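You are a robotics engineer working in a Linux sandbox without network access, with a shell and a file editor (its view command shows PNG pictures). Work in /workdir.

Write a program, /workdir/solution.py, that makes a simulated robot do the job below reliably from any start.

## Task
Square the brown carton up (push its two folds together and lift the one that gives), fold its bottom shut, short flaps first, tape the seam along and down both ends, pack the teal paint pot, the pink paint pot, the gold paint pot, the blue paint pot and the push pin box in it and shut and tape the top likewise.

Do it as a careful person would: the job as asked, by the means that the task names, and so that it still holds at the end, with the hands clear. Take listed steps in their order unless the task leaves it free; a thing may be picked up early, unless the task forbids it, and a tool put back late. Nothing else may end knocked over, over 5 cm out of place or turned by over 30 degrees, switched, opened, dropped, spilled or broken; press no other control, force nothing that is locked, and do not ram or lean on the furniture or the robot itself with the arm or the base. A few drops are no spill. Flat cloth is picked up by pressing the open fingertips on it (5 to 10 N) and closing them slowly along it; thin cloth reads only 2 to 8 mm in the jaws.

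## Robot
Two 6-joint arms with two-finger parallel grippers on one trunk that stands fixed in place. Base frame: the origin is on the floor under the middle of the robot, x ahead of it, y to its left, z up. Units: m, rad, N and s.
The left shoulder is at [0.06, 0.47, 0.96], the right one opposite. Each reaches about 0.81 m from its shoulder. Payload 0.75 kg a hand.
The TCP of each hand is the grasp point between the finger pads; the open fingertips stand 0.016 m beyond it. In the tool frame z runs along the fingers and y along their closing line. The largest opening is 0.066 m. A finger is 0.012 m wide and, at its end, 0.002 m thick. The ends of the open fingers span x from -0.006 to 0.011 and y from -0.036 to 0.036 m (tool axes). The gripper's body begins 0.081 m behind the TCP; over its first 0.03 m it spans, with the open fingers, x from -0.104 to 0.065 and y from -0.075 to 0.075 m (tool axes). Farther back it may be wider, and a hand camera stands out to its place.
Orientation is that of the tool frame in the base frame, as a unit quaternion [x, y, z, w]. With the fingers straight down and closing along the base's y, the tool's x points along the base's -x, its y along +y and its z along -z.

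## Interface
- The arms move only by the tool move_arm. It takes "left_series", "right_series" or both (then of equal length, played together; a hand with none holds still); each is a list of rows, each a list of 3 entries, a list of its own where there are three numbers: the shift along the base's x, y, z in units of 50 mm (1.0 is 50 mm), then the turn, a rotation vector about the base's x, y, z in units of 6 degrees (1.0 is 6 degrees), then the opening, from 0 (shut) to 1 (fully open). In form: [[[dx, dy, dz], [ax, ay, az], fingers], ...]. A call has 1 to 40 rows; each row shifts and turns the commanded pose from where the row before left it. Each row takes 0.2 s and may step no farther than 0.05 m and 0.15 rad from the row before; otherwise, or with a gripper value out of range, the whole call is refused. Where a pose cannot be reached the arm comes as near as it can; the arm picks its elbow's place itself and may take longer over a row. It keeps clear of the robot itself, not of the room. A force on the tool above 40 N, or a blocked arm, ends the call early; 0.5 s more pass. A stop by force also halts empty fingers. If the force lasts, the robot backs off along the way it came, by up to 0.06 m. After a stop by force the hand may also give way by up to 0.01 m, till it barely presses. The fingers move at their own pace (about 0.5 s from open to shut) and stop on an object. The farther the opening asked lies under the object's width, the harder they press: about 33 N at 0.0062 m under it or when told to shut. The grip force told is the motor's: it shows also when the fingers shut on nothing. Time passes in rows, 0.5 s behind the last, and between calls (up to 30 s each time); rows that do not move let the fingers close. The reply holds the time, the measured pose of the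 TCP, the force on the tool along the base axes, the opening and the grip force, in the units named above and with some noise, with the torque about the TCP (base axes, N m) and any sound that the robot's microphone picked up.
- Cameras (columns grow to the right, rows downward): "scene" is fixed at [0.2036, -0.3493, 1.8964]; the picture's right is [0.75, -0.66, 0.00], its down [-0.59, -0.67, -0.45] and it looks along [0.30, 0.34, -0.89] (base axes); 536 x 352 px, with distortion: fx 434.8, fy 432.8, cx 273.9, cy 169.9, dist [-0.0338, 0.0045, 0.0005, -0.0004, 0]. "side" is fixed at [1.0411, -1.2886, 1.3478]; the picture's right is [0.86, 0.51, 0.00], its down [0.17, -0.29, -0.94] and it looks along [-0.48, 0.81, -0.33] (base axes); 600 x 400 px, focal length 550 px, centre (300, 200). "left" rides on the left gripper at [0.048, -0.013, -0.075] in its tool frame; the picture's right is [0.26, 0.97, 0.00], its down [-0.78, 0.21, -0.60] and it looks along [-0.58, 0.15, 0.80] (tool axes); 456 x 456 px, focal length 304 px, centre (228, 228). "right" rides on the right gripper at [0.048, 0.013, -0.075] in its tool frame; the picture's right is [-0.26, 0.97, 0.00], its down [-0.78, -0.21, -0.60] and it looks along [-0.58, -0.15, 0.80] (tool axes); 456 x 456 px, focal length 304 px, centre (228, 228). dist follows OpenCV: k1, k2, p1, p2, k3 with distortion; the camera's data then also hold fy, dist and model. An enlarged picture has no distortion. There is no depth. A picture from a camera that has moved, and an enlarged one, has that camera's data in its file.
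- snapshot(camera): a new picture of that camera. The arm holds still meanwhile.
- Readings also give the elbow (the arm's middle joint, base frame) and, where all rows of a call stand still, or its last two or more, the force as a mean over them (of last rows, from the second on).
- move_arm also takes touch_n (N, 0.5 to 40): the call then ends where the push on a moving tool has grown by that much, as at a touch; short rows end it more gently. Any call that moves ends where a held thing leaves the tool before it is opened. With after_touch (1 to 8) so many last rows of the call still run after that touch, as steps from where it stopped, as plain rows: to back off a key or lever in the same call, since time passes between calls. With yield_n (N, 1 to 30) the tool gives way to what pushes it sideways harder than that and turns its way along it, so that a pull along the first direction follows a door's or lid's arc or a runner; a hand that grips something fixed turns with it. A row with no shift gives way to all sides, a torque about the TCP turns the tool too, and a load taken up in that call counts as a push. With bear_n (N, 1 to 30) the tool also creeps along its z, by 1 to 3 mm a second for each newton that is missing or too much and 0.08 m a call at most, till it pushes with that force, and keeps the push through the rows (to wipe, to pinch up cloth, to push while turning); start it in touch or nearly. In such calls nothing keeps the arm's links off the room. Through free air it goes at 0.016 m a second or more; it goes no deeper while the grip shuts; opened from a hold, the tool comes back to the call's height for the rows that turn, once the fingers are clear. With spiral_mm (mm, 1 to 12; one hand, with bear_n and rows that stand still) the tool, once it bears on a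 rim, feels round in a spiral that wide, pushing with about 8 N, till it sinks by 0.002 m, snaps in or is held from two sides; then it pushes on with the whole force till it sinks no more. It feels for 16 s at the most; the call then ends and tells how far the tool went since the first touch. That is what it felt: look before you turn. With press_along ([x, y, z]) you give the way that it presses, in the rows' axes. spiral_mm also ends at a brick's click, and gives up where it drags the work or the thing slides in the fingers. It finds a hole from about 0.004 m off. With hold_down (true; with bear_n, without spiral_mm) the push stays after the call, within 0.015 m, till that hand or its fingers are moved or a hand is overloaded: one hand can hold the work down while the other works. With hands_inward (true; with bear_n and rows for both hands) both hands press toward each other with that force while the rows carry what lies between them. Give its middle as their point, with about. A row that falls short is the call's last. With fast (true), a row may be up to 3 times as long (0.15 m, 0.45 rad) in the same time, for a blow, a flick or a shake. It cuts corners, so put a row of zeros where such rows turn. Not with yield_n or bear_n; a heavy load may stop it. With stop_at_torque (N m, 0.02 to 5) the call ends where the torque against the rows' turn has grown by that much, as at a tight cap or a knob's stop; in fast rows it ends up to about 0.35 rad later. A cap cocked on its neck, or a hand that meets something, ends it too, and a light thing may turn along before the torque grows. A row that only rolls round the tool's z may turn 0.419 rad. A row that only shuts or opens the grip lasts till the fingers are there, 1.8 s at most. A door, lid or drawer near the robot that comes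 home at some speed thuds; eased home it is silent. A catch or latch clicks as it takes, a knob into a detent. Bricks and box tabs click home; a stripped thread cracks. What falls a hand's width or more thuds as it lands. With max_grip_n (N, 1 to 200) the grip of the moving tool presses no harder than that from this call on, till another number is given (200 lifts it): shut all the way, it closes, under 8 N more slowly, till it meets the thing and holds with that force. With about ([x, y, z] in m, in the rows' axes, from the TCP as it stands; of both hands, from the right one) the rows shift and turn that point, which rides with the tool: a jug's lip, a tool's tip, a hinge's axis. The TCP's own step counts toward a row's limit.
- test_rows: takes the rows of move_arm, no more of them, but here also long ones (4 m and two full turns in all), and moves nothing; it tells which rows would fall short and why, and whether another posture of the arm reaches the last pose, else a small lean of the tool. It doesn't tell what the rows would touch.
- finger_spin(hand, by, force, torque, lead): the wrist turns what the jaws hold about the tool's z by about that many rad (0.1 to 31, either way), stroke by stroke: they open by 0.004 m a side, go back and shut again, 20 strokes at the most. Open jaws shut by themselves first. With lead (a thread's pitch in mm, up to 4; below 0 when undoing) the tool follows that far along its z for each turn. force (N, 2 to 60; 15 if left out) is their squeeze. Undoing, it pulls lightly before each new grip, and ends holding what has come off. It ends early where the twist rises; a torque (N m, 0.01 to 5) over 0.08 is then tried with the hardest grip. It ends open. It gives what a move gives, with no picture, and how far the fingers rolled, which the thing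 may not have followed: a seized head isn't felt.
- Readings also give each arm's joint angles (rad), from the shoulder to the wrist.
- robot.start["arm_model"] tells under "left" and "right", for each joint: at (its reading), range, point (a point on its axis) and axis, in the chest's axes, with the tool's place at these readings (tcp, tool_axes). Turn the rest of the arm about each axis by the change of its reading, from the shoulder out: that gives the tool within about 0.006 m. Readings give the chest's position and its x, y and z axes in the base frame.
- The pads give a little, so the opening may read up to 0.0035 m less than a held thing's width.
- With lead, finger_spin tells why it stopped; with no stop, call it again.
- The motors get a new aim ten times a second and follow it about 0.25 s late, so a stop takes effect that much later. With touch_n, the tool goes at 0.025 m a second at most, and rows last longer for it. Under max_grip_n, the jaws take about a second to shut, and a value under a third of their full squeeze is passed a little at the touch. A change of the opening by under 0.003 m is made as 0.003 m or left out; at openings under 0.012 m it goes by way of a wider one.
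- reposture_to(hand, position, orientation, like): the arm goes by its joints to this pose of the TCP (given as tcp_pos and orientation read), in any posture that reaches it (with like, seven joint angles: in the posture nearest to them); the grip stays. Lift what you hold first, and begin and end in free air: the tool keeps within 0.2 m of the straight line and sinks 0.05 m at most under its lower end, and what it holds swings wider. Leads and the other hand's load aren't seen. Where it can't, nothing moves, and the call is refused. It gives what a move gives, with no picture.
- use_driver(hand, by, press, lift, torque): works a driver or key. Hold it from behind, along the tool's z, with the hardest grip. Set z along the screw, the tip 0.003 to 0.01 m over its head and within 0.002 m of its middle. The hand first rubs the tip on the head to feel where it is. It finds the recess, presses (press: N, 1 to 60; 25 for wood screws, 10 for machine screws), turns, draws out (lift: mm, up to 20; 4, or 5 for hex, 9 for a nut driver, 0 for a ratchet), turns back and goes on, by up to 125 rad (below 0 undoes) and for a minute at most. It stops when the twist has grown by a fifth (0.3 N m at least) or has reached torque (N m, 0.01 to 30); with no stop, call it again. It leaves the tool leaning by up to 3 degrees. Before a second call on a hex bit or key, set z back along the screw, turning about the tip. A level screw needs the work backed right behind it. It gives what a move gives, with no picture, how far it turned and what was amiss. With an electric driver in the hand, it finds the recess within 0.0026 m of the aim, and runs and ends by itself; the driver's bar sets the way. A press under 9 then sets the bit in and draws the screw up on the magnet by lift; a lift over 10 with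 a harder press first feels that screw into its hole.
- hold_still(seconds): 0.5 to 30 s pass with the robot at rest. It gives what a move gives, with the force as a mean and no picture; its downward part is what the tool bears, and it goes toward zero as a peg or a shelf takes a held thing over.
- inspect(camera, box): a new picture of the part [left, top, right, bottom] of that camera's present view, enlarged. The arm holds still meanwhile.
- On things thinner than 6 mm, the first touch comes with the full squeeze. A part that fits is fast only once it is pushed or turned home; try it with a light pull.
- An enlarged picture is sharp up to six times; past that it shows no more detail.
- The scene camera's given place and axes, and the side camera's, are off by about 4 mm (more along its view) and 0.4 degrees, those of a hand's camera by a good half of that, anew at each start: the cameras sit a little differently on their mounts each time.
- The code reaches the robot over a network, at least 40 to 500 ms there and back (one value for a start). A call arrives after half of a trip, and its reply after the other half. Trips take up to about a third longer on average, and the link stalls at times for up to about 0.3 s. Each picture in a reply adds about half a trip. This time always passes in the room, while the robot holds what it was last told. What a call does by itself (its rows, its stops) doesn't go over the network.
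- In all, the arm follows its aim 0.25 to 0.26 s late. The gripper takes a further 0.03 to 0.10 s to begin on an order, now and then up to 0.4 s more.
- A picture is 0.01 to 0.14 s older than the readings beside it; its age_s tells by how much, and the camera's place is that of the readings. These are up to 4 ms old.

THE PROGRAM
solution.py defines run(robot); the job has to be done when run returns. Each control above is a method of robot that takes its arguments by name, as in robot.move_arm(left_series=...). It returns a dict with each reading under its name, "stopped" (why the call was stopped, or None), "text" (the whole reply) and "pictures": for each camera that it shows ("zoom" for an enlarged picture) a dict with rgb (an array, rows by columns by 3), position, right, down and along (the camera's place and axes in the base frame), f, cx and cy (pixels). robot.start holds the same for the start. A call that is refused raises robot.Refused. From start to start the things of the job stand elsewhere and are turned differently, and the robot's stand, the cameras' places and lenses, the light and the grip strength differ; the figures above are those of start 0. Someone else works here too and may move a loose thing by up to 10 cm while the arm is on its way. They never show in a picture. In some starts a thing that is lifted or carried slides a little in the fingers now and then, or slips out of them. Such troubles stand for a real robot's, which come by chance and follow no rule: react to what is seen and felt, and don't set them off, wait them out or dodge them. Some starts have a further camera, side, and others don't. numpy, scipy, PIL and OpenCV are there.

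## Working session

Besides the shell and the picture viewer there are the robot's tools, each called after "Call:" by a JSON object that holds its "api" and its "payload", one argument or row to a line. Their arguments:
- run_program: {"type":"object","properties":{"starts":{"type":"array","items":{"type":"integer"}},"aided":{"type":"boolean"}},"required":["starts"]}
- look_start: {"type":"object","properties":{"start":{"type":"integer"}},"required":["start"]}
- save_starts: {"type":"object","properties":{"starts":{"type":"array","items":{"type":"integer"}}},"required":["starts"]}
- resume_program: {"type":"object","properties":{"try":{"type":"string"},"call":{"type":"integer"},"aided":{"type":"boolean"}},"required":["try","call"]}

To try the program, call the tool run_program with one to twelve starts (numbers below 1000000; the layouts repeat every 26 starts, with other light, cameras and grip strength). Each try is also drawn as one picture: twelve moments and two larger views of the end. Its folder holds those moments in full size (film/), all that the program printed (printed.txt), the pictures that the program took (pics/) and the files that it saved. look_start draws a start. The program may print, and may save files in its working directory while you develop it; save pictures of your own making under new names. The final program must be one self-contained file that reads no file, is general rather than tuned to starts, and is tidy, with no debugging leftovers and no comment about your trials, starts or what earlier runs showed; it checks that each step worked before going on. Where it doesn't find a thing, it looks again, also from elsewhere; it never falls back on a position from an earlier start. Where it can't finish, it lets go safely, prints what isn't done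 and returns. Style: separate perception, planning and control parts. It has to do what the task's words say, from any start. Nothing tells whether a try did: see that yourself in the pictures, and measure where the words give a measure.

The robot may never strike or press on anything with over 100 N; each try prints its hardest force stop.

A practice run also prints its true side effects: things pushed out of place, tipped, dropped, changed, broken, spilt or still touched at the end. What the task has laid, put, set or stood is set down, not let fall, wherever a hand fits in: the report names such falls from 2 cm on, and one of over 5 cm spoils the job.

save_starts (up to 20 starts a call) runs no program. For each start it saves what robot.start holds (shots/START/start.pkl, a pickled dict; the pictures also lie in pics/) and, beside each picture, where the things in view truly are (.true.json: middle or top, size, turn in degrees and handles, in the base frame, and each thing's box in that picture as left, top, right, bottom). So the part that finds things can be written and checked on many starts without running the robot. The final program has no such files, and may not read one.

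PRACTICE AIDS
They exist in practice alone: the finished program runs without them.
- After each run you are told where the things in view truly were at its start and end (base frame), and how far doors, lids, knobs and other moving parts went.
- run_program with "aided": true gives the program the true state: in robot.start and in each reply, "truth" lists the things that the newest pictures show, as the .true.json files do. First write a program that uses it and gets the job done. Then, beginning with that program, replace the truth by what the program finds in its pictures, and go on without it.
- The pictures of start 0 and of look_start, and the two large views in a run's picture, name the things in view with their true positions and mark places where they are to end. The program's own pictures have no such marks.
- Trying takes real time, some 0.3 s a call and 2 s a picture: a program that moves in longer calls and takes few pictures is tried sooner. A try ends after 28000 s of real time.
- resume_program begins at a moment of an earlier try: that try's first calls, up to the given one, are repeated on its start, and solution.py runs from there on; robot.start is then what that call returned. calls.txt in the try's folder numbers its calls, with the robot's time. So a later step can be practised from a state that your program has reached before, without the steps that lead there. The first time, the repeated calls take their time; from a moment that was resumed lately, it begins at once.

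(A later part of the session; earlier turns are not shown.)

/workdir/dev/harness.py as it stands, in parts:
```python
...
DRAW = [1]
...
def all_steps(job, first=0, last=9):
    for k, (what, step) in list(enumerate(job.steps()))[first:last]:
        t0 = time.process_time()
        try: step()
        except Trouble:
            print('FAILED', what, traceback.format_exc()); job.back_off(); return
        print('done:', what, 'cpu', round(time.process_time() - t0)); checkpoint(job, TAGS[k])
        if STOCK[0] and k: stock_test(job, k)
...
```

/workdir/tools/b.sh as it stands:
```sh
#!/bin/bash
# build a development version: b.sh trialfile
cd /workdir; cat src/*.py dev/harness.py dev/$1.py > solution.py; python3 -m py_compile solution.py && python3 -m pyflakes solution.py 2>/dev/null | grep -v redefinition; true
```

```bash
cd /workdir && cat src/h_worker.py src/i_items.py
```

```text
# ======================================================================================
# Control: getting about, and keeping track of things
# ======================================================================================

TURNS = {CARTON: degrees(-60, 61, 5), GUN: degrees(-180, 180, 10), LEAFLET: degrees(-12, 13, 3), PINS: degrees(-90, 90, 12)}
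TABLE_MIDDLE, TABLE_REACH = (0.53, 0.0), (0.31, 0.68)


class Worker:
    """Moves the arms clear of what is known, and keeps that knowledge up to date."""

    def __init__(self, robot):
        self.rig, self.world = Rig(robot), World()
        self.left, self.right = self.arms = self.rig.left, self.rig.right

    @property
    def carton(self):
        return self.world[CARTON]

    def around(self, *without):
        """The boxes of all that stands about, which leaves out what the hands hold."""
        return self.world.boxes(*without, *(arm.held for arm in self.arms))

    def hiding(self, name):
        """The boxes that may hide a thing in a view: those of all others, in the hands too."""
        held = [Thing(arm.held, arm.pose @ arm.hold) for arm in self.arms if arm.held not in (None, name)]
        return self.around(name) + [box for thing in held for box in thing.boxes()]

    def room(self, arm, opening=None, touching=(), without=(), beside=None):
        """What an arm has to keep clear of; `beside` are the balls of the other arm, unless that is to be left out."""
        return Room(arm.linkage, max(arm.opening, arm.width) if opening is None else opening,
                    self.around(*without), beside, arm.load, touching)

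    def plan(self, arm, ways, opening=None, touching=(), without=(), beside=None, least=0.003, rolls=EITHER_ROLL):
        """The best of some ways for an arm."""
        way = best_way(self.room(arm, opening, touching, without, beside), ways, arm.goal, least, rolls)
        if way is None:
            raise NoWay(f"the {arm.hand} hand has no way to go")
        return way

    def plan_both(self, ways, openings, touching=(), without=(), rolls=EITHER_ROLL):
        """The best ways for the two arms to follow together; `ways(hand)` gives those to choose from."""
        rooms = [self.room(arm, opening, touching, without) for arm, opening in zip(self.arms, np.broadcast_to(openings, 2))]
        pair = best_pair(rooms, [ways(hand) for hand in HANDS], [arm.goal for arm in self.arms], rolls=rolls)
        if pair is None:
            raise NoWay("the two hands have no ways to go together")
        return dict(zip(self.arms, pair))

    def travel(self, arm, goal, opening=None):
        """Takes an arm through free air to joint readings or to a pose."""
        goal = arm.linkage.joints([goal])[0] if isinstance(goal, Pose) else goal
        if not attainable(goal):
            raise NoWay(f"the {arm.hand} arm does not reach that far")
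        if opening is not None:
            arm.opening = opening
        way = Route(self.room(arm, beside=self.rig.other(arm).balls), arm.goal, goal).find()
        track = [a + (b - a) * (1 - math.cos(t)) / 2 for a, b in zip(way, way[1:])
                 for t in np.linspace(0, np.pi, int(np.abs((b - a) * (1.3, 1.3, 1.3, 1, 1, 0.8)).max() / 0.08) + 4)[1:]]
        arm.bias = np.zeros(6)
        self.rig.play({arm: track}, {arm: NO_PUSH})

    def reach(self, poses, openings):
        """Takes one or both arms to poses, in such an order that neither is in the other's way."""
        order = list(poses)
        if len(order) == 2:
            there = {arm: arm.linkage.balls(arm.linkage.joints([poses[arm]])[0], openings[arm]) for arm in order}
            gaps = {arm: ball_gap(there[arm], self.rig.other(arm).balls) for arm in order}
            order.sort(key=gaps.get, reverse=True)
            if gaps[order[0]] < min(0.025, ball_gap(*there.values()) - 0.008):
                self.park(order[1])
        for arm in order:
            self.travel(arm, poses[arm], openings[arm])

    def park(self, *arms):
        for arm in arms or self.arms:
            goal = arm.linkage.joints([Pose((0.3, math.copysign(0.62, SHOULDER[arm.hand][1]), 1.05), tool_axes(-UP, EY))])[0]
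            if np.abs(goal - arm.goal).max() > 0.05:
                self.travel(arm, goal)

    def glance(self, arm, point, distance=0.3, lean=0.4, axis=-UP, seed=0):
        """A view of a point from the nearest fit place of a hand's camera, or None."""
        q = viewpoints(self.room(arm, FULL_OPENING, beside=self.rig.other(arm).balls), arm.mount, point, distance, 300, lean, axis, seed)
        if not len(q):
            return None
        self.travel(arm, q[Route.span(q, arm.goal).argmin()], FULL_OPENING)
        return self.rig.hand_view(arm)

    def spot(self, view, name, middle=TABLE_MIDDLE, reach=TABLE_REACH):
        """Looks for a thing, lying as it was delivered, in a view. Gives whether it was found."""
        thing, match = locate(view, as_delivered(name, self.world.table), middle, reach, TURNS.get(name, (0,)))
        if match > (0.5 if name in (CARTON, LEAFLET) + POTS else 0.35):
            thing, fit = measure([view], thing, self.around(name), thing.slips(0.008, 0.08))
            if fit.share > 0.45 or name == LEAFLET:
                self.world.put(thing)
                return True
        return False

    def search(self, name):
        """Finds a thing with the scene camera, or else with the hands' cameras from above several parts of the table."""
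        if self.spot(self.rig.scene_view(), name):
            return
        side = self.world[name].pose.p[1] if name in self.world.things else -1 if name in (GUN,) + POTS[2:] else 1
        places = [vec(x, y, self.world.table) for x in (0.42, 0.62) for y in (-0.45, -0.18, 0.18, 0.45)]
        for place in sorted(places, key=lambda p: abs(p[1] - np.clip(side, -0.45, 0.45))):
            arm = self.left if place[1] > 0 else self.right
            view = self.glance(arm, place, 0.42, 0.25)
            if view is not None and self.spot(view, name, place[:2], (0.25, 0.25)):
                return
        raise Trouble(f"the {name} cannot be found")

    def survey(self):
        """Finds the carton, learns the arms' and cameras' errors on it, then finds everything else."""
        self.spot(self.rig.scene_view(), LEAFLET, (0.68, 0), (0.14, 0.3))
        self.rig.anchor()
        self.park()
        self.rig.gains.clear()
        for attempt in range(3):
            self.search(CARTON)
            if self.learn_errors(attempt):
                break
        else:
            raise Trouble("the cameras do not agree on the carton's place")
        view = self.rig.scene_view()
        self.spot(view, LEAFLET, (0.68, 0), (0.14, 0.3))
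        for name in [name for name in ITEMS + (GUN,) if not self.spot(view, name)]:
            self.search(name)

    def learn_errors(self, seed):
        carton, shots = self.world[CARTON], []
        for arm in self.arms:
            room = self.room(arm)
            places = viewpoints(room, arm.mount, carton.pose.p, 0.375, 600, seed=seed)
            places = places[room.balls(places)[0][..., 2].min(1) > self.world.table + 0.11]
            for q in spread_out(places, 5, arm.goal):
                self.travel(arm, q)
                shots.append((self.rig.hand_view(arm), arm.hand, arm.q, arm.mount))
            self.park(arm)
        (carton, table, scene_error, linkages), fit = calibrate(carton, self.world.table, self.rig.scene_view(carton.pose.p, 0.3), shots)
        print(f"calibrated: {fit.share:.0%} of {fit.seen} edge points agree")
        if fit.share < 0.75:
            return False
        self.world.table, self.rig.scene_error = table, scene_error
        self.world.put(carton)
        for arm in self.arms:
            arm.linkage = linkages[arm.hand]
        return True

    def recognise(self, views, guesses, reach, corner=0.0, flaps=None):
        """Fits a thing to views, as the best of some guesses, else sought within a reach of them. Gives whether it was found."""
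        name, found = guesses[0].name, None
        bar = 0.6 if name == CARTON else 0.5
        for seeking in (False, True):
            if seeking:
                turns = degrees(-40, 41, 10) if name not in POTS else (0,)
                guesses = [max((locate(view, guess, guess.pose.p[:2], (reach, reach), turns) for view in views), key=lambda match: match[1])[0]
                           for guess in guesses]
            fits = [measure(views, guess, self.hiding(name), guess.slips(0.008, 0.08), corner, flaps) for guess in guesses]
            thing, fit = max(fits, key=lambda fitted: fitted[1].share * (fitted[1].seen > 12))
            if fit.share > bar and fit.seen > 12:
                found, bar = self.world.put(thing), fit.share + 0.15
            if bar > 0.85:
                break
        return found is not None

    def glimpse(self, name, *arms, corner=0.0, flaps=None, or_else=()):
        """Measures a thing anew with some hands' cameras from where they are. Gives whether it was found.

        `corner` and `flaps` tell how far these may have changed on the carton; `or_else` are other states it may be in.
        """
        views = [self.rig.hand_view(arm) for arm in arms]
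        if name == CARTON or not arms:
            views.append(self.rig.scene_view(self.world[name].pose.p, 0.3 if arms else 0.4))
        return self.recognise(views, [self.world[name], *or_else], 0.14, corner, flaps)

    def look_again(self, name, *arms, **loose):
        """Like glimpse, but if the thing is not found so, those hands get out of the way and it is sought."""
        if not self.glimpse(name, *arms, **loose):
            self.park(*arms)
            if not self.glimpse(name, **loose):
                if name == CARTON:
                    raise Trouble("the carton is not as it should be")
                self.search(name)
        return self.world[name]

    def upper_flaps(self, walls):
        return [self.carton.flaps[wall, self.carton.upper_end] for wall in walls]

    def read_flaps(self, view, walls):
        """Finds the angles of some upper flaps, however they may stand."""
        for flap in ((wall, self.carton.upper_end) for wall in walls):
            guesses = [self.carton.changed(flaps={flap: angle}) for angle in (self.carton.flaps[flap], *np.radians((-20, 0, 25, 47, 68, 90)))]
            fits = [measure([view], guess, self.hiding(CARTON), guess.slips(0.002, 0.02), flaps={flap: 0.15}) for guess in guesses]
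            self.world.put(max(fits, key=lambda fitted: 3 * fitted[1].matched - fitted[1].seen)[0])

    def take_stock(self):
        """Finds out in which state a mishap has left the carton, and how its upper flaps stand."""
        carton, (x, y, _), table = self.carton, self.carton.pose.p, self.world.table
        if abs(carton.pose.R[2, 2]) < 0.5:
            states = [carton.changed(corner=corner) for corner in np.radians((2, 32))] + [standing_carton(*STAND_PLACE, table, HUNG_CORNER)]
        elif carton.flaps["front", BOTTOM] < rad(20):
            states = [carton.changed(corner=corner) for corner in np.radians((35, 60, 88))]
        else:
            states = [upright_carton(x, y, PACK_PLACE[2], table)] * (carton.upper_end == BOTTOM)
        self.park()
        self.recognise([self.rig.scene_view(carton.pose.p, 0.4)], [carton] + states, 0.14, 0.1)
        if abs(self.carton.pose.R[2, 2]) > 0.5:
            view = self.rig.scene_view(self.carton.pose.p, 0.22)
            self.read_flaps(view, LONG_WALLS * 2)
            if max(self.upper_flaps(LONG_WALLS)) > COVERING:
                self.world.put(self.carton.changed(flaps={(wall, self.carton.upper_end): rad(88) for wall in SHORT_WALLS}))
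            else:
                self.read_flaps(view, SHORT_WALLS)
        self.look_again(CARTON, corner=0.03)

    def look_round(self):
        """Notes which of the small things on the table have been moved."""
        view = self.rig.scene_view()
        for name in [name for name in ITEMS + (GUN,) if name not in self.world.packed]:
            if not self.recognise([view], [self.world[name]], 0.14) and bare_table(view, self.world[name].pose.p[None])[0]:
                self.search(name)

    def look_inside(self, arm, name):
        """Measures a thing in the carton from straight above."""
        for seed in range(3):
            view = self.glance(arm, self.carton.floor.p, 0.3 + 0.03 * seed, 0.08, seed=seed)
            if view is not None and self.recognise([view], [self.world[name]], 0.1):
                return
        raise Trouble(f"the {name} cannot be seen in the carton")

    def approach(self, name, plan, openings, **loose):
        """Brings hands to the beginnings of their ways to a thing, and gives the rest of these ways.

        `plan()` gives a way for each arm from what is known; it is asked again after a look from close by.
        """
        ways, steady = plan(), False
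        for _ in range(5):
            self.reach({arm: way[0] for arm, way in ways.items()}, dict(zip(ways, np.broadcast_to(openings, 2).tolist())))
            if not steady:
                before = self.world[name].pose
                steady = np.abs(before.gap_to(self.look_again(name, *ways, **loose).pose) * (1, 1, 1, 0, 0, 0.1)).max() < 0.004
                ways = plan()
            if all(Route.span(arm.goal, arm.linkage.joints(way[:1])[0]) < 0.12 for arm, way in ways.items()):
                self.rig.follow({arm: way[:1] for arm, way in ways.items()})
                self.rig.settle(*ways)
                return {arm: way[1:] for arm, way in ways.items()}
        raise Trouble(f"the {name} does not keep its place")


# ======================================================================================
# Control: handling the pots and the pin box
# ======================================================================================

ITEM_GRIP = 25


class Handler(Worker):
    """Takes, carries and sets down the things that are to be packed."""

    def persist(self, what, done, attempt, tries=3):
        """Makes attempts at a step until it is done."""
        for _ in range(tries):
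            if done():
                return
            try:
                attempt()
            except Trouble as trouble:
                print(f"trouble with {what}: {trouble}")
                self.recover()
        if not done():
            raise Trouble(f"{what} did not work")

    def recover(self):
        try:
            self.back_off()
        except Trouble:
            self.back_off()
        self.take_stock()

    def back_off(self):
        """Sets down what is held, lets go of all else and takes the hands away."""
        self.rig.press({arm: NO_PUSH for arm in self.arms})
        lost = [arm.held for arm in self.arms if arm.held and not fits_in(arm.held, arm.width)]
        for arm in self.arms:
            if arm.held in lost:
                arm.unload()
            if not arm.held:
                self.rig.grip({arm: min(arm.width + 0.012, FULL_OPENING)})
                with contextlib.suppress(Trouble):
                    self.rig.follow({arm: [backed(arm.target, 0.05)]})
        for arm in self.arms:
            if arm.held:
                with contextlib.suppress(Trouble):
                    self.rig.shift(arm, UP * 0.04)
                self.put_back(arm)
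        self.park()
        for name in lost:
            self.look_again(name)

    def arm_for(self, name):
        return self.left if self.world[name].pose.p[1] > -0.03 else self.right

    def take(self, arm, name, grip):
        """Goes from above a thing to the pose `grip` and shuts the fingers on it."""
        thing = self.world[name]
        self.rig.follow({arm: [backed(grip, 0.035)]}, 0.012)
        self.glimpse(name, arm)
        if not self.world[name].is_near(thing.pose, 0.006, 0.25):
            raise Trouble(f"the {name} has been moved")
        self.rig.follow({arm: [grip]}, 0.008)
        if arm.missing(grip.R[:, 2])[0] > 0.011:
            raise Trouble(f"a finger has landed on the {name}")
        self.rig.settle(arm)
        self.rig.grip({arm: 0}, ITEM_GRIP)
        hold = arm.pose.inverse() @ self.world[name].pose
        arm.take_up(name, hold.shifted(-EY * hold.p[1]))
        arm.check_hold()

    def look_at_load(self, arm):
        """Measures how a thing lies in a hand."""
        arm.check_hold()
        thing = Thing(arm.held, arm.pose @ arm.hold)
        thing, fit = measure([self.rig.hand_view(arm)], thing, [], thing.slips_in(arm.pose, 0.005, 0.1))
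        if fit.share > 0.5:
            arm.take_up(arm.held, arm.pose.inverse() @ thing.pose)

    def release(self, arm, opening, height):
        """Opens the fingers, and notes that what they held now stands at a height."""
        arm.check_hold()
        pose = arm.pose @ arm.hold
        self.world.put(Thing(arm.held, Pose.on_level(*pose.p[:2], height, pose.yaw)))
        self.rig.grip({arm: opening})
        arm.unload()

    def spots_for(self, arm, name, view, keep_clear):
        """Free spots for a thing, nearest to its last place on the table first."""
        thing = self.world[name]
        spots = free_spots(thing, arm.hand, self.around(name)[2:], keep_clear)
        return spots[bare_table(view, spots) | (np.linalg.norm(spots - thing.pose.p, axis=1) < 0.06)]

    def put_back(self, arm):
        """Sets what a hand holds down on the table."""
        spots = self.spots_for(arm, arm.held, self.rig.scene_view(), WORK_SPACE)
        above, down, clear = self.plan(arm, setting_ways(spots[:12], arm.hold), FULL_OPENING, ["table"], rolls=AS_GIVEN)
        self.travel(arm, above)
        self.rig.follow({arm: [down]}, 0.008, pushes={arm: -UP * 1.5})
        self.release(arm, FULL_OPENING, self.world.table)
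        self.rig.follow({arm: [clear]}, pushes={arm: NO_PUSH})

    def shift_item(self, name, keep_clear):
        """Carries a thing, just clear of the table, to the nearest free spot outside some boxes."""
        arm, view = self.arm_for(name), self.rig.scene_view()

        def plan():
            thing, others, spots = self.world[name], self.around(name)[2:], self.spots_for(arm, name, view, keep_clear)
            room = self.room(arm, FULL_OPENING, ["table"], [name])
            for lean in degrees(0, 61, 12):
                down = best_way(room.carrying(NO_LOAD), grasp_ways(thing, lean), arm.goal)
                if down:
                    load = filling(thing.changed(down[-1].inverse() @ thing.pose).boxes())
                    away = best_way(room.carrying(load), shifting_ways(thing, down[-1], spots, others), arm.goal, rolls=AS_GIVEN)
                    if away:
                        return {arm: down + away}
            raise Trouble(f"the {name} cannot be moved")

        grip, lifted, over, end, clear = self.approach(name, plan, FULL_OPENING)[arm]
        self.take(arm, name, grip)
        self.rig.follow({arm: [lifted, over, end]})
        self.release(arm, FULL_OPENING, self.world.table)
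        self.rig.follow({arm: [clear]})
        self.look_again(name, arm)

    def clear_space(self, keep_clear):
        """Sets aside all things that stand on the table within some boxes."""
        def outside(name):
            return name in self.world.packed or Boxes(keep_clear).distance(self.world[name].pose.p + UP * 0.02).min() > 0.03

        self.park()
        self.look_round()
        for name in sorted(ITEMS, key=lambda name: -abs(self.world[name].pose.p[1])):
            self.persist(f"setting the {name} aside", lambda: outside(name), lambda: self.shift_item(name, keep_clear), 4)
```

```bash
cd /workdir && cat dev/harness.py; cat src/d_finding.py
```

```text
# ---------------------------------------------------------------- development harness
import builtins, glob, io, pickle, time, traceback
np.set_printoptions(precision=3, suppress=True, linewidth=200)
CALLS = [0]; TRUE = {}; REC = []; JOB = [None]
def print(*a):
    with open('log.txt', 'a') as f: builtins.print(f'#{CALLS[0]}', *a, file=f)
def mm(v): return ' '.join(f'{x*1e3:.1f}' for x in np.ravel(v))
def m0(v): return ' '.join(f'{x*1e3:.0f}' for x in np.ravel(v))
def dg(v): return ' '.join(f'{math.degrees(x):.1f}' for x in np.ravel(v))
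def angles():
    t = TRUE.get('brown carton inside', {})
    return 'TRUE ' + ' '.join(n.split()[2][0] + n.split()[3][0].upper() + f"={t['now']:.0f}" for n, t in sorted(TRUE.items()) if 'now' in t and t['fresh'] and abs(t['now']) > 1 and 'back wall' not in n)
class Spy:
    def __init__(s, r): s._r = r; s.start = r.start; s.Refused = r.Refused
    def __getattr__(s, n):
        f = getattr(s._r, n)
        def g(**kw):
            CALLS[0] += 1; r = f(**kw)
            if 'truth' in r:
                for t in TRUE.values(): t['fresh'] = False
                TRUE.update({t['name']: {**t, 'fresh': True} for t in r['truth']})
            ex = [l for l in r['text'].split('\n') if l.startswith('heard')]
            if ex or r.get('stopped'): print('   ', *ex, r.get('stopped') or '')
            if n == 'move_arm' and JOB[0]:
                for a in JOB[0].arms:
                    if a.hand + '_series' in kw:
                        a.read(r); REC.append((CALLS[0], a.hand, a.goal, a.q, a.nominal.joints([a.aim])[0], a.heading, a.push, a.force, r[a.hand + '_wrist_torque'], len(kw[a.hand + '_series'])))
                        if VERBOSE[0]:
                            g = a.target.gap_to(a.pose)
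                            print('     ', a.hand[0], 'p', ' '.join(f'{x*1e3:.0f}' for x in a.pose.p), '| off', mm(g[:3]), '|', dg(g[3:]), '| push', a.push.round(0), 'F', a.force.round(0), 'w', mm(a.width))
                if VERBOSE[0] > 1: print('     ', angles())
            return r
        return g
VERBOSE = [0]
class P(pickle.Pickler):
    def persistent_id(s, o):
        if isinstance(o, Spy): return 'robot'
        if isinstance(o, type) and globals().get(o.__name__) is o: return o.__name__
class U(pickle.Unpickler):
    def persistent_load(s, i): return s.robot if i == 'robot' else globals()[i]
def checkpoint(job, tag):
    with open(f'cp_{tag}_{CALLS[0]}.pkl', 'wb') as f: P(f).dump((job, TRUE))
    print('== checkpoint', tag, '|', angles())
def restore(robot, run, tag):
    f = sorted(glob.glob(f'/workdir/runs/{run}*/cp_{tag}_*.pkl'))[0]
    u = U(open(f, 'rb')); u.robot = robot; job, t = u.load(); TRUE.update(t); CALLS[0] = int(f.split('_')[-1][:-4]); return job
TNAME = {GUN: 'red tape gun', CARTON: 'brown carton', LEAFLET: 'carton leaflet'}
def compare(thing):
    t = TRUE.get(TNAME.get(thing.name, thing.name))
    if thing.name == CARTON:
        fl = ' '.join(w[0] + 'TB'[e > 0] + f'={math.degrees(a):.0f}' for (w, e), a in sorted(thing.flaps.items()) if abs(a) > .02)
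        f = thing.wall_frame('front')
        return f'EST corner {dg(thing.corner)} {fl} front {mm(f.p)} yaw {dg(f.yaw)} | {angles()} front {t and (t["centre"], t["yaw"], t["tilt"])}'
    return f'EST {thing.name} {mm(thing.pose.p)} yaw {dg(thing.pose.yaw)} TRUE {t and (t["centre"], t["yaw"], t["tilt"], t["fresh"])}'
_measure = measure
def measure(views, thing, *a, **k):
    out, fit = _measure(views, thing, *a, **k)
    FITS.append(fit.matched)
    gunfit = 'swivelled_fits' in (sys._getframe(1).f_code.co_name, sys._getframe(2).f_code.co_name)
    if not QUIET[0] and not gunfit: print('   measure', f'share {fit.share:.2f} of {fit.seen}', compare(out))
    if DRAW[0] > 1:
        with open(f'm_{CALLS[0]:03d}_{thing.name[:4]}.pkl', 'wb') as f: P(f).dump((views, thing, a, k, TRUE))
    if DRAW[0] and not gunfit:
        for i, v in enumerate(views):
            im = np.clip(v.rgb[..., ::-1] * 300, 0, 255).astype('uint8').copy()
            o = Outline(v, v.pose, Boxes(out.boxes() + [Box(b.name, b.pose, b.half, None, b.drum) for b in a[0]]))
            if len(o.index):
                for p, inner, d, c in zip(o.pixels, o.inner, *o.search(v, np.full(len(o.index), 4.))):
                    cv2.circle(im, tuple(int(round(x * 8)) for x in p), 10, ((255, 128, 0) if inner else (0, 255, 0)) if abs(d) < 2 and c > .15 else (0, 0, 255), -1, cv2.LINE_AA, 3)
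            cv2.imwrite(f'fit_{CALLS[0]:03d}_{thing.name[:4]}{i}.png', im)
    return out, fit
DRAW = [1]
def side(job, point, radius, cam='side'):
    P0 = job.rig.pics.get(cam)
    if P0 is None: return
    v = View(P0, camera_pose(P0)); px, d = v.project(vec(*point)); k = radius * v.focal / d
    job.rig.robot.inspect(camera=cam, box=[int(x) for x in (*np.clip(px - k, 0, v.size - 20), *np.clip(px + k, 20, v.size))])
def run(robot):
    robot = Spy(robot); t0 = time.process_time()
    if RESUME:
        def clock(run, tag):
            f = sorted(glob.glob(f'/workdir/runs/{run}*/cp_{tag}_*.pkl'))[0]; n = f.split('_')[-1][:-4]
            return [float(l.split()[1]) for l in open(f.rsplit('/', 1)[0] + '/calls.txt') if l.split()[0] == n][0]
        job = restore(robot, *(RESUME if isinstance(RESUME, tuple) else min(RESUME, key=lambda r: abs(clock(*r) - robot.start['clock']))))
    else:
        job = Job(robot); job.rig.pics = {k: v for k, v in robot.start['pictures'].items() if k in ('side', 'scene')}
    JOB[0] = job
    try: trial(job)
    except Exception: print(traceback.format_exc())
    print('end, cpu', round(time.process_time() - t0, 1), angles()); pickle.dump(REC, open('rec.pkl', 'wb'))
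angles_ = angles
side_ = side
def gun_truth(G0):
    from scipy.optimize import least_squares
    t = TRUE['red tape gun']; c = vec(*t['centre']); hd = vec(*t['handles'][0]) - c
    def res(v):
        G = turn(v) @ G0
        return np.r_[(G @ [-.0931, -.0176, 0] - hd) / .0006, (math.degrees(math.acos(np.clip(G[2, 2], -1, 1))) - t['tilt']) / .4, wrap(math.atan2(G[1, 0], G[0, 0]) - rad(t['yaw'])) * math.hypot(G[0, 0], G[1, 0]) / .006, v * .5]
    return Pose(c, turn(least_squares(res, np.zeros(3)).x) @ G0)
def gun_true_(job, seam=None):
    if not TRUE.get('red tape gun', {}).get('fresh'): return ''
    est = job.right.pose @ job.right.hold; g = gun_truth(est.R); h = g.inverse() @ job.right.pose
    out = f'| hold {mm(h.p)} rot {dg(rotvec_of(h.R @ np.diag([1., -1, -1])))}'
    if seam:
        t = TRUE['brown carton']; yaw = rad(t['yaw']); c = vec(*t['centre']); f = Pose.on_level(*c + heading(yaw + np.pi / 2) * (HALF_WIDTH + BOARD / 2) + UP * (LONG_HINGE + BOARD / 2), yaw)
        if np.linalg.norm(f.p - seam.frame.p) > .05: f = Pose.on_level(*c - heading(yaw + np.pi / 2) * (HALF_WIDTH + BOARD / 2) + UP * (LONG_HINGE + BOARD / 2), yaw)
        out = f'| T {m0(f.inverse()(g(ROLLER)))} psi {math.degrees(math.atan2(-g.R[:, 0] @ seam.frame.R[:, 0], -g.R[2, 0])):.0f} C {m0(f.p[:2])} {t["yaw"]:.0f} sw {math.degrees(math.asin(g.R[:, 0] @ seam.frame.R[:, 1])):.1f}/{math.degrees(math.asin(est.R[:, 0] @ seam.frame.R[:, 1])):.1f} grip {m0(f.inverse()(g(GUN_GRIP))[1])}/{m0(seam.frame.inverse()(est(GUN_GRIP))[1])}'
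    else: out += f' EST {mm(job.right.hold.inverse().p)} rot {dg(rotvec_of(job.right.hold.inverse().R @ np.diag([1., -1, -1])))}'
    return out
def _wrap(cls, name, after=None, before=None):
    f = getattr(cls, name)
    def g(self, *a, **k):
        if before: before(self, *a, **k)
        r = f(self, *a, **k)
        if after: after(self, r, *a, **k)
        return r
    setattr(cls, name, g)
def _short(a): return ' '.join(x if isinstance(x, str) else x.hand if isinstance(x, Arm) else '' for x in a)
for _n in 'lay_straight open_out stand_up steer fold_pair fold_long_flaps press_shut clamp take_stock put_in nudge shift_item take_gun tape_stroke put_back back_off search'.split():
    _wrap(Job, _n, before=lambda s, *a, _n=_n, **k: print('>', _n, _short(a), '|', angles()))
_wrap(Job, 'tape_holds', after=lambda s, r, arm: print('tape_holds', arm.hand, r))
_wrap(Job, 'take_gun', after=lambda s, r: print('gun taken', mm(s.right.width), gun_true_(s)))
_wrap(Job, 'look_at_gun', after=lambda s, r, *a: print('gun seen', r, gun_true_(s), 'fits', *FITS[-5:]))
def _tr(s, r, *a):
    if TRACK[0]: print('   track', dg(rotvec_of(s.gun_seen.inverse().R @ np.diag([1., -1, -1]))), m0(s.gun_seen.inverse().p), FITS[-5:])
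TRACK = [0]; FITS = []
_wrap(Job, 'track_gun', after=_tr)
_wrap(Job, 'look_at_load', after=lambda s, r, arm: print('hold', mm(arm.hold.p), dg(rotvec_of(arm.hold.R)), mm(arm.width), TRUE.get(arm.held, {}).get('tilt')))
_wrap(Rig, 'drive', after=lambda s, r, *a: print('     drive', mm(r), [round(float(np.linalg.norm(a.push)), 1) for a in s.arms.values()], angles(), TRUE.get('brown carton', {}).get('centre'), TRUE.get('brown carton', {}).get('yaw'), TRUE.get('brown carton', {}).get('tilt')))
def _follow(s, r, ways, *a, **k):
    job = JOB[0]
    if s.right in ways and s.right.held == GUN and 'brown carton' in TRUE and True:
        seam = Seam(job.carton)
        if np.linalg.norm(s.right.pose(s.right.contact) - seam.frame.p) < .17:
            print('     tape', m0(seam.frame.inverse()(s.right.pose(s.right.contact))), m0(s.right.width), gun_true_(job, seam))
    elif len(ways) == 2 and np.any(s.left.push) and np.any(s.right.push) and sys._getframe(2).f_code.co_name in ("squeeze", "clamp"):
        t = TRUE.get('brown carton', {})
        print('     span', mm(np.linalg.norm(s.right.pose.p - s.left.pose.p) - np.linalg.norm(s.right.target.p - s.left.target.p)), angles(), t.get('centre'), t.get('tilt'))
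import sys
_ts = tape_shown
def tape_shown(view, points, across):
    r = _ts(view, points, across)
    row = points[:, None] + np.outer(np.add.outer((-0.01, 0.01, -0.045, 0.045), (-0.004, 0, 0.004)), across)
    rgb = view.colours_at(view.project(row)[0]).reshape(-1, 4, 3, 3).mean(2); red = rgb[..., 0] - rgb[..., 1]
    print('   redness', ' '.join(f'{x:.1f}' if ok else '-' for x, ok in zip(red[:, :2].min(1) / red[:, 2:].mean(1), view.shows(row).all(1))))
    with open(f'ts_{CALLS[0]}.pkl', 'wb') as f: P(f).dump((view, points, across))
    return r
_wrap(Rig, 'follow', after=_follow)
TAGS = 'surveyed square bottom btaped over packed top done tidy'.split()
def all_steps(job, first=0, last=9):
    for k, (what, step) in list(enumerate(job.steps()))[first:last]:
        t0 = time.process_time()
        try: step()
        except Trouble:
            print('FAILED', what, traceback.format_exc()); job.back_off(); return
        print('done:', what, 'cpu', round(time.process_time() - t0)); checkpoint(job, TAGS[k])
        if STOCK[0] and k: stock_test(job, k)
STOCK = [0]; QUIET = [0]
_take_stock = Job.take_stock
def take_stock(job):
    QUIET[0] = 1
    try: _take_stock(job)
    finally: QUIET[0] = 0
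    print('stock', compare(job.carton))
Job.take_stock = take_stock
def stock_test(job, k):
    job.park(); keep = dict(job.world.things); c = job.carton; t0 = time.process_time()
    job.world.put(c.slid(.03, -.02, .1).changed(flaps={(w, c.upper_end): rad(58 if w == 'front' else 90 if k in (1, 2, 4, 5, 6) else 0) for w in WALLS}))
    print('STOCK TEST', compare(c))
    try: job.take_stock()
    except Trouble as e: print('stock FAILS', e)
    job.world.things = keep; print('stock cpu', round(time.process_time() - t0))
_drive = Rig.drive
def _drive2(s, *a):
    r = _drive(s, *a); job = JOB[0]
    if r > .009 and sys._getframe(1).f_code.co_name == 'push_flaps':
        print('LAG pictures', angles())
        for a_ in job.arms: s.hand_view(a_)
        s.scene_view(job.carton.pose.p, .12); side(job, job.carton.pose.p + UP * .07, .12)
        with open(f'lag_{CALLS[0]}.pkl', 'wb') as f: P(f).dump((job, TRUE))
    return r
Rig.drive = _drive2


# ======================================================================================
# Perception: finding and measuring things
# ======================================================================================

def level_grid(low, high, z, cell):
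    x, y = np.meshgrid(*(np.arange(a, b + cell / 2, cell) for a, b in zip(low, high)), indexing="ij")
    return np.stack([x, y, np.full_like(x, z)], -1)


def white_balance(view):
    """The gains that give the table top its true colour in a camera's pictures, if this one shows enough of it."""
    points = level_grid((0.3, -0.5), (0.7, 0.5), USUAL_TABLE, 0.01)
    rgb = view.colours_at(view.project(points)[0])
    hue, saturation, brightness = np.moveaxis(cv2.cvtColor(rgb, cv2.COLOR_RGB2HSV), -1, 0)
    bluish = view.shows(points) & (np.abs(hue - 210) < 40) & (saturation > 0.04) & (saturation < 0.55) & (brightness > 0.25)
    return TABLE_RGB / np.median(rgb[bluish], 0) if bluish.sum() > 60 else None


def best_match(view, thing, middle, reach, angles):
    """The thing, slid to within reach (x, y) of a middle and turned by one of the angles, that best matches a picture.

    Also gives how well the poorest of its colours matches, from 0 to 1.
    """
    thing = thing.slid(*(middle - thing.pose.p[:2]), 0)
    boxes = Boxes(thing.boxes())
    z = np.mean([box.pose.p[2] + np.abs(box.pose.R[2]) @ box.half / 2 for box in boxes.list if box.colour])
    size = (np.linalg.norm(boxes.p - thing.pose.p, axis=1) + np.linalg.norm(boxes.half, axis=1)).max()
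    cell = max(0.003, size / 45)
    edge = cell * math.ceil(size / cell + 6)
    patch, field = (level_grid(middle - half, middle + half, z, cell) for half in (edge, edge + reach))
    rgb = view.colours_at(view.project(field)[0])
    likes = {colour: likeness(rgb, colour) for colour in {box.colour for box in boxes.list} - {None}}
    trials = []
    for angle in angles:
        boxes = Boxes(thing.slid(0, 0, angle).boxes())
        hits = boxes.pierced(view.pose.p, patch)
        anything = np.isfinite(hits.min(-1))
        matches = []
        for colour, like in likes.items():
            inside = anything & np.array([box.colour == colour for box in boxes.list])[hits.argmin(-1)]
            rim = (cv2.dilate(np.uint8(inside), np.ones((9, 9), np.uint8)) > 0) & ~anything
            stencil = np.float32(inside / max(inside.sum(), 1) - rim / max(rim.sum(), 1))
            matches.append(cv2.matchTemplate(like, stencil, cv2.TM_CCORR))
        total = sum(matches)
        at = np.unravel_index(total.argmax(), total.shape)
        trials.append((total[at], thing.slid(*(cell * vec(*at) - reach), angle), min(float(match[at]) for match in matches)))
    return max(trials, key=lambda trial: trial[0])[1:]


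def locate(view, thing, middle, reach, angles):
    """Like best_match; the search is repeated close by, as a thing's look depends on its place."""
    thing, _ = best_match(view, thing, vec(*middle), vec(*reach), angles)
    thing, _ = best_match(view, thing, thing.pose.p[:2], vec(0.06, 0.06), vec(*angles) - angles[len(angles) // 2])
    return best_match(view, thing, thing.pose.p[:2], vec(0.02, 0.02), (0, -0.04, 0.04)[:len(angles)])


def measure(views, thing, around, slips, corner=0.0, flaps=None):
    """Fits a thing to pictures. The last three tell how far its pose, its corner and some of its flaps may be off.

    Gives the thing and its Fit. The boxes `around` may hide parts of it.
    """
    flaps = flaps or {}
    plain = [Box(box.name, box.pose, box.half, None, box.drum) for box in around]
    parts = [np.ones(len(slips)), [corner] * (corner > 0), list(flaps.values())] + [[view.wobble] * 3 * (view.wobble > 0) for view in views]

    def varied(x):
        shares, bend, folds, *turns = np.split(x, np.cumsum([len(part) for part in parts])[:-1])
        pose = thing.pose.moved(shares @ slips)
        cameras = [view.pose.turned(by) if len(by) else view.pose for view, by in zip(views, turns)]
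        if thing.name != CARTON:
            return thing.changed(pose), cameras
        return thing.changed(pose, thing.corner + bend.sum(), {flap: thing.flaps[flap] + by for flap, by in zip(flaps, folds)}), cameras

    def model(x):
        moved, cameras = varied(x)
        return Boxes(moved.boxes() + plain), cameras

    spread = np.concatenate(parts)
    fit = Fit(views, model, np.zeros(len(spread)), spread)
    return varied(fit.x)[0], fit


def swivelled_fits(views, gun, tool, around, *doubts):
    """Fits of the gun in a hand, starting from how it is thought to lie and from swivels in the fingers either way."""
    guesses = [gun.changed(gun.pose.turned(tool.R[:, 1] * swivel, tool.p)) for swivel in (0, 0.125, -0.125, 0.25, -0.25)]
    return [measure(views, guess, around, guess.slips_in(tool, *doubts)) for guess in guesses]


def bare_table(view, spots):
    """Which of some spots have table top all round them."""
    points = spots[:, None] + level_grid((-0.04, -0.04), (0.04, 0.04), 0, 0.01).reshape(-1, 3)
    like = likeness(view.colours_at(view.project(points)[0]), "table")
    return (like * view.shows(points)).mean(1) > 0.75


def tape_shown(view, points, across):
    """Which of some points on the carton have tape on both sides: it is redder than the card farther out, or gleams."""
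    row = points[:, None] + np.outer(np.add.outer((-0.01, 0.01, -0.045, 0.045), (-0.004, 0, 0.004)), across)
    rgb = view.colours_at(view.project(row)[0]).reshape(-1, 4, 3, 3).mean(2)
    redness, brightness = rgb[..., 0] - rgb[..., 1], rgb.max(-1)
    redder = redness[:, :2] > redness[:, 2:].mean(1, keepdims=True) * 1.25
    gleams = brightness[:, :2] > brightness[:, 2:].max(1, keepdims=True) * 1.15
    return view.shows(row).all(1) & (redder | gleams).all(1)


def calibrate(carton, table, scene, shots):
    """Fits the flat carton, the table's height and the errors of the scene camera and of both arms to pictures.

    Each shot is a hand's view with that hand, its joint readings and the camera's pose in the tool frame.
    """
    front = carton.wall_frame("front")

    def parts(x):
        return flat_carton(*x[:4]), x[3], x[4:10], {"left": Linkage("left", x[10:25]), "right": Linkage("right", x[25:40])}

    def model(x):
        flat, _, scene_error, linkages = parts(x)
        cameras = [linkages[hand].pose(q) @ mount.moved(linkages[hand].camera_error) for _, hand, q, mount in shots]
        return Boxes(flat.boxes()), [scene.pose.moved(scene_error)] + cameras

    fit = Fit([scene] + [shot[0] for shot in shots], model, np.r_[front.p[:2], front.yaw, table, np.zeros(36)],
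              np.r_[0.012, 0.012, 0.03, 0.01, [0.004] * 3, [0.007] * 3, Linkage.DOUBT, Linkage.DOUBT], rounds=11)
    return parts(fit.x), fit
```

```bash
cd /workdir && cat > dev/t.py <<'E'
RESUME=[('138_start52','square'),('138_start64','square'),('138_start57','square')]
def trial(job):
    DRAW[0]=0; QUIET[0]=1
    all_steps(job,2,3)
E
tools/b.sh t; cat tools/s.sh tools/w.sh; cat src/g_control.py
```

```text
#!/bin/bash
# s.sh N : summary of the newest N runs
cd /workdir; for d in $(ls -d runs/* | tail -${1:-1}); do echo "=== $d: $(grep -h -E 'done:' $d/log.txt | tail -1 | cut -c1-60) $(grep -h 'end, cpu' $d/log.txt | cut -c1-22)"; grep -h -E "trouble|FAILED|Error|^Trouble|force|thud|tape_holds.*False|> search" $d/log.txt | cut -c1-${2:-170} | head -${3:-12}; done
#!/bin/bash
# w.sh run from to [width] [pattern to drop]
awk -v a=$2 -v b=$3 '{n=substr($1,2)+0} n>=a && n<=b' /workdir/runs/$1*/log.txt | grep -v -E "${5:-measure}" | sed 's/ *heard: rip.*/ rip/; s/ | TRUE.*//' | awk '{if ($2=="rip") printf "r "; else print}' | cut -c1-${4:-130}


# ======================================================================================
# Control: moving the arms and taking pictures
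# ======================================================================================

FRICTION = vec(0.0052, 0.0108, 0.0075, 0.0022, 0.0017, 0.006)     # how far each joint trails its command
SOFTNESS = vec(0.010, 0.005, 0.005, 0.017, 0.012, 0.02)           # how far each joint gives, in rad per N m
ROW_SHIFT, ROW_TURN = 0.05, rad(6)
NO_PUSH = np.zeros(3)


class Blocked(Trouble):
    """A move ended early."""


def camera_pose(picture):
    return Pose(picture["position"], np.column_stack([picture["right"], picture["down"], picture["along"]]))


class Arm:
    """One arm: its readings, what it was last told, and how to tell it so that it gets where it should.

    `push` is the force that it is to exert at the point `contact` of the tool. `held` names what it holds and `hold`
    is that thing's pose in the tool frame; the balls `load` fill it, and its `weight` hangs at the point `centre`.
    """

    def __init__(self, hand, start):
        self.hand = hand
        self.nominal = self.linkage = Linkage(hand)
        self.read(start)
        self.mount = self.reading.inverse() @ camera_pose(start["pictures"][hand])
        self.opening = min(self.width, FULL_OPENING)
        self.unload()
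        self.rest()

    def unload(self):
        self.held, self.hold, self.load = None, None, NO_LOAD
        self.weight, self.centre, self.contact = 0.0, np.zeros(3), UP * FINGERTIP

    def take_up(self, name, hold):
        self.held, self.hold, self.load = name, hold, filling(Thing(name, hold).boxes())
        if name == GUN:
            self.weight, self.centre, self.contact = GUN_WEIGHT, hold(GUN_CENTRE), hold(ROLLER)

    def check_hold(self):
        if not fits_in(self.held, self.width):
            raise Trouble(f"the {self.held} is not in the {self.hand} hand")

    def read(self, reply):
        side, self.angles = -1 if self.hand == "left" else 1, list(reply[self.hand + "_joint angles"])
        self.q = np.delete(self.angles, 2) * (side, 1, 1, side, 1, side)
        self.reading = Pose(reply[self.hand + "_tcp_pos"], Rotation.from_quat(reply[self.hand + "_orientation"]).as_matrix())
        self.width, self.force = reply[self.hand + "_width"], vec(*reply[self.hand + "_wrist_force"])

    def rest(self):
        """Makes the arm's present place its goal."""
        self.goal, self.driven = self.q, self.q
        self.heading, self.bias, self.push = np.zeros(6), np.zeros(6), NO_PUSH
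        self.aim = self.aims_for([self.q], NO_PUSH)[0]

    @property
    def pose(self):
        return self.linkage.pose(self.q)

    @property
    def target(self):
        return self.linkage.pose(self.goal)

    @property
    def balls(self):
        return self.linkage.balls(self.q, self.width, self.load)

    def missing(self, way):
        """How far the point of contact trails its goal along a way, and the force that would make up for that."""
        lag = (self.target(self.contact) - self.pose(self.contact)) @ unit(way)
        return lag, lag / (SOFTNESS @ self.linkage.torques(self.goal, unit(way), self.target(self.contact)) ** 2)

    def aims_for(self, track, push):
        """The poses to command along a joint track while the push changes evenly, allowing for sag and friction."""
        aims = []
        for self.goal, self.push in zip(track, np.linspace(self.push, push, len(track) + 1)[1:]):
            tool = self.nominal.pose(self.goal)
            torques = (self.nominal.torques(self.goal, self.push, tool(self.contact))
                       + self.nominal.torques(self.goal, UP * self.weight, tool(self.centre)))
            driven = self.goal + SOFTNESS * torques
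            self.heading, self.driven = np.clip(self.heading + (driven - self.driven) / 0.003, -1, 1), driven
            aims.append(self.nominal.pose(driven - self.nominal.sag(self.goal) + FRICTION * self.heading + self.bias))
        return aims

    def rows_for(self, aims):
        rows = []
        for aim in aims:
            gap, self.aim = self.aim.gap_to(aim), aim
            rows.append([(gap[:3] / ROW_SHIFT).tolist(), (gap[3:] / ROW_TURN).tolist(), self.opening / FULL_OPENING])
        return rows


class Rig:
    """The robot's two arms and its cameras."""

    def __init__(self, robot):
        self.robot, self.sounds = robot, []
        self.arms = {hand: Arm(hand, robot.start) for hand in HANDS}
        self.left, self.right = (self.arms[hand] for hand in HANDS)
        self.scene, self.scene_error, self.gains = robot.start["pictures"]["scene"], np.zeros(6), {}

    def other(self, arm):
        return self.left if arm is self.right else self.right

    def spread(self):
        """How much farther apart the hands are than they were sent."""
        return np.linalg.norm(self.right.pose.p - self.left.pose.p) - np.linalg.norm(self.right.target.p - self.left.target.p)

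    def call(self, name, **arguments):
        try:
            reply = getattr(self.robot, name)(**arguments)
        except self.robot.Refused as refusal:
            raise Trouble(f"{name} was refused: {refusal}")
        for arm in self.arms.values():
            if arm.hand + "_tcp_pos" in reply:
                arm.read(reply)
        self.sounds += [line for line in reply["text"].splitlines() if line.startswith("heard")]
        return reply

    def anchor(self):
        """Makes the robot's aims known, at the start and after a stop, by sending the arms to where they are."""
        for arm in self.arms.values():
            arm.rest()
            self.call("reposture_to", hand=arm.hand, position=arm.aim.p.tolist(), like=arm.angles,
                      orientation=Rotation.from_matrix(arm.aim.R).as_quat().tolist())

    def play(self, tracks, pushes=None, **options):
        """Plays joint tracks of equal length, one for each arm that moves, ending with the given pushes."""
        aims = {arm: [arm.aim] + arm.aims_for(track, (pushes or {}).get(arm, arm.push)) for arm, track in tracks.items()}
        rows = {arm: [] for arm in aims}
        for i in range(1, len(next(iter(aims.values())))):
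            gaps = {arm: poses[i - 1].gap_to(poses[i]) for arm, poses in aims.items()}
            parts = max(len(between(poses[i - 1], poses[i], 0.048, 0.145)) for poses in aims.values())
            for arm, poses in aims.items():
                rows[arm] += arm.rows_for([poses[i - 1].moved(gaps[arm] * (k + 1) / parts) for k in range(parts)])
        for first in range(0, len(next(iter(rows.values()))), 40):
            reply = self.call("move_arm", **{arm.hand + "_series": r[first:first + 40] for arm, r in rows.items()}, **options)
            short = [f"{key}: {value}" for key, value in reply.items() if "out of reach" in key]
            if reply["stopped"] or short:
                self.anchor()
                raise Blocked(reply["stopped"] or short[0])

    def follow(self, ways, step=0.015, step_angle=0.08, pushes=None):
        """Moves arms together on straight ways through their poses, of which each has equally many."""
        ways = {arm: [arm.target] + list(poses) for arm, poses in ways.items()}
        fine = {arm: [] for arm in ways}
        for i in range(1, len(next(iter(ways.values())))):
            parts = max(len(between(poses[i - 1], poses[i], step, step_angle)) for poses in ways.values())
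            for arm, poses in ways.items():
                gap = poses[i - 1].gap_to(poses[i])
                fine[arm] += [poses[i - 1].moved(gap * (k + 1) / parts) for k in range(parts)]
        tracks = {arm: arm.linkage.joints(poses) for arm, poses in fine.items()}
        for arm, track in tracks.items():
            if not (attainable(track) and np.abs(np.diff([arm.goal, *track], axis=0)).max() < 2.5):
                raise Trouble(f"the {arm.hand} arm cannot follow that way")
        self.play(tracks, pushes)

    def shift(self, arm, by, step=0.015):
        self.follow({arm: [arm.target.shifted(by)]}, step)

    def press(self, pushes, rows=4):
        """Changes the arms' pushes where they stand."""
        self.play({arm: [arm.goal] * rows for arm in pushes}, pushes)

    def bear(self, pushes, farthest=0.03):
        """Lets arms go on along their pushes until they truly exert them. Gives how far each went."""
        starts = {arm: arm.target.p for arm in pushes}
        self.press(pushes)
        for _ in range(8):
            ahead = {arm: max((arm.pose.p - arm.target.p) @ unit(push), 0) for arm, push in pushes.items()}
            if max(ahead.values()) < 0.0015:
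                break
            if any(np.linalg.norm(arm.target.p - start) > farthest for arm, start in starts.items()):
                raise Trouble("a hand met nothing to press on")
            self.follow({arm: [arm.target.shifted(unit(push) * ahead[arm])] for arm, push in pushes.items()}, 0.005)
        return {arm: arm.target.p - start for arm, start in starts.items()}

    def touch_down(self, arm):
        """Lowers a hand by small steps until it trails them, as it has met something, and rests it there."""
        free, force = arm.missing(-UP)[0], arm.force[2]
        for _ in range(14):
            self.shift(arm, -UP * 0.002)
            lag = arm.missing(-UP)[0]
            if lag > max(free, 0) + 0.003 or lag > free + 0.001 and arm.force[2] > force + 18:
                return self.follow({arm: [arm.target.shifted(UP * lag)]}, pushes={arm: -UP})
        raise Trouble("a hand met nothing to rest on")

    def drive(self, poses, ways, most):
        """Moves arms to poses against a resistance, pushing along some ways as hard as it takes. Gives the worst lag."""
        forces = {arm: np.linalg.norm(arm.push) for arm in poses}
        self.follow({arm: [pose] for arm, pose in poses.items()}, 0.006, pushes={arm: unit(ways[arm]) * forces[arm] for arm in poses})
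        for _ in range(4):
            lacks = {arm: arm.missing(ways[arm]) for arm in poses}
            worst = max(abs(lag) for lag, _ in lacks.values())
            changed = {arm: np.clip(forces[arm] + 0.8 * lack, 0, most) for arm, (_, lack) in lacks.items()}
            if worst < 0.0035 or all(abs(changed[arm] - forces[arm]) < 0.5 for arm in poses):
                break
            forces = changed
            self.press({arm: unit(ways[arm]) * forces[arm] for arm in poses}, 3)
        return worst

    def settle(self, *arms, within=0.0015):
        """Corrects arms in free air until they are where they were sent."""
        for _ in range(3):
            gaps = {arm: arm.pose.gap_to(arm.target) * (1, 1, 1, 0.1, 0.1, 0.1) for arm in arms}
            off = [arm for arm in arms if np.abs(gaps[arm]).max() > within]
            if not off:
                return
            for arm in off:
                error = arm.goal - arm.q
                arm.bias = np.clip(arm.bias + error * (error * arm.heading > 0), -0.03, 0.03)
                arm.heading = np.where(np.abs(error) > 0.002, np.sign(error), arm.heading)
            self.play({arm: [arm.goal] for arm in off})

    def grip(self, openings, force=200):
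        """Opens or shuts grippers where they stand."""
        for arm, opening in openings.items():
            arm.opening = opening
        self.play({arm: [arm.goal] * 2 for arm in openings}, max_grip_n=force)

    def wait(self, seconds):
        self.call("hold_still", seconds=seconds)

    def view(self, camera, picture, pose):
        """A view in true colours, with the parts of the robot that may hide things in it."""
        middles, radii = (np.concatenate(part) for part in zip(*(arm.linkage.balls(arm.q, arm.width) for arm in self.arms.values())))
        apart = np.linalg.norm(middles - pose.p, axis=1) > radii + 0.012
        hiding = middles[apart], radii[apart]
        if self.gains.get(camera) is None:
            self.gains[camera] = white_balance(View(picture, pose, hiding))
        return View(picture, pose, hiding, 1.0 if self.gains[camera] is None else self.gains[camera], 0.004 * (camera in HANDS))

    def hand_view(self, arm):
        picture = self.call("snapshot", camera=arm.hand)["pictures"][arm.hand]
        return self.view(arm.hand, picture, arm.pose @ arm.mount.moved(arm.linkage.camera_error))

    def scene_view(self, middle=None, radius=0.0):
        """The scene camera's whole picture, or an enlarged part round a point."""
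        whole = View(self.scene, camera_pose(self.scene).moved(self.scene_error))
        low, high = np.zeros(2), whole.size
        if middle is not None:
            pixel, depth = whole.project(middle)
            reach = max(radius * whole.focal / depth, 30)
            low, high = np.clip(pixel - reach, 0, whole.size - 40), np.clip(pixel + reach, 40, whole.size)
        picture = self.call("inspect", camera="scene", box=[int(v) for v in (*low, *high)])["pictures"]["zoom"]
        return self.view("scene", picture, camera_pose(picture).moved(self.scene_error))
```

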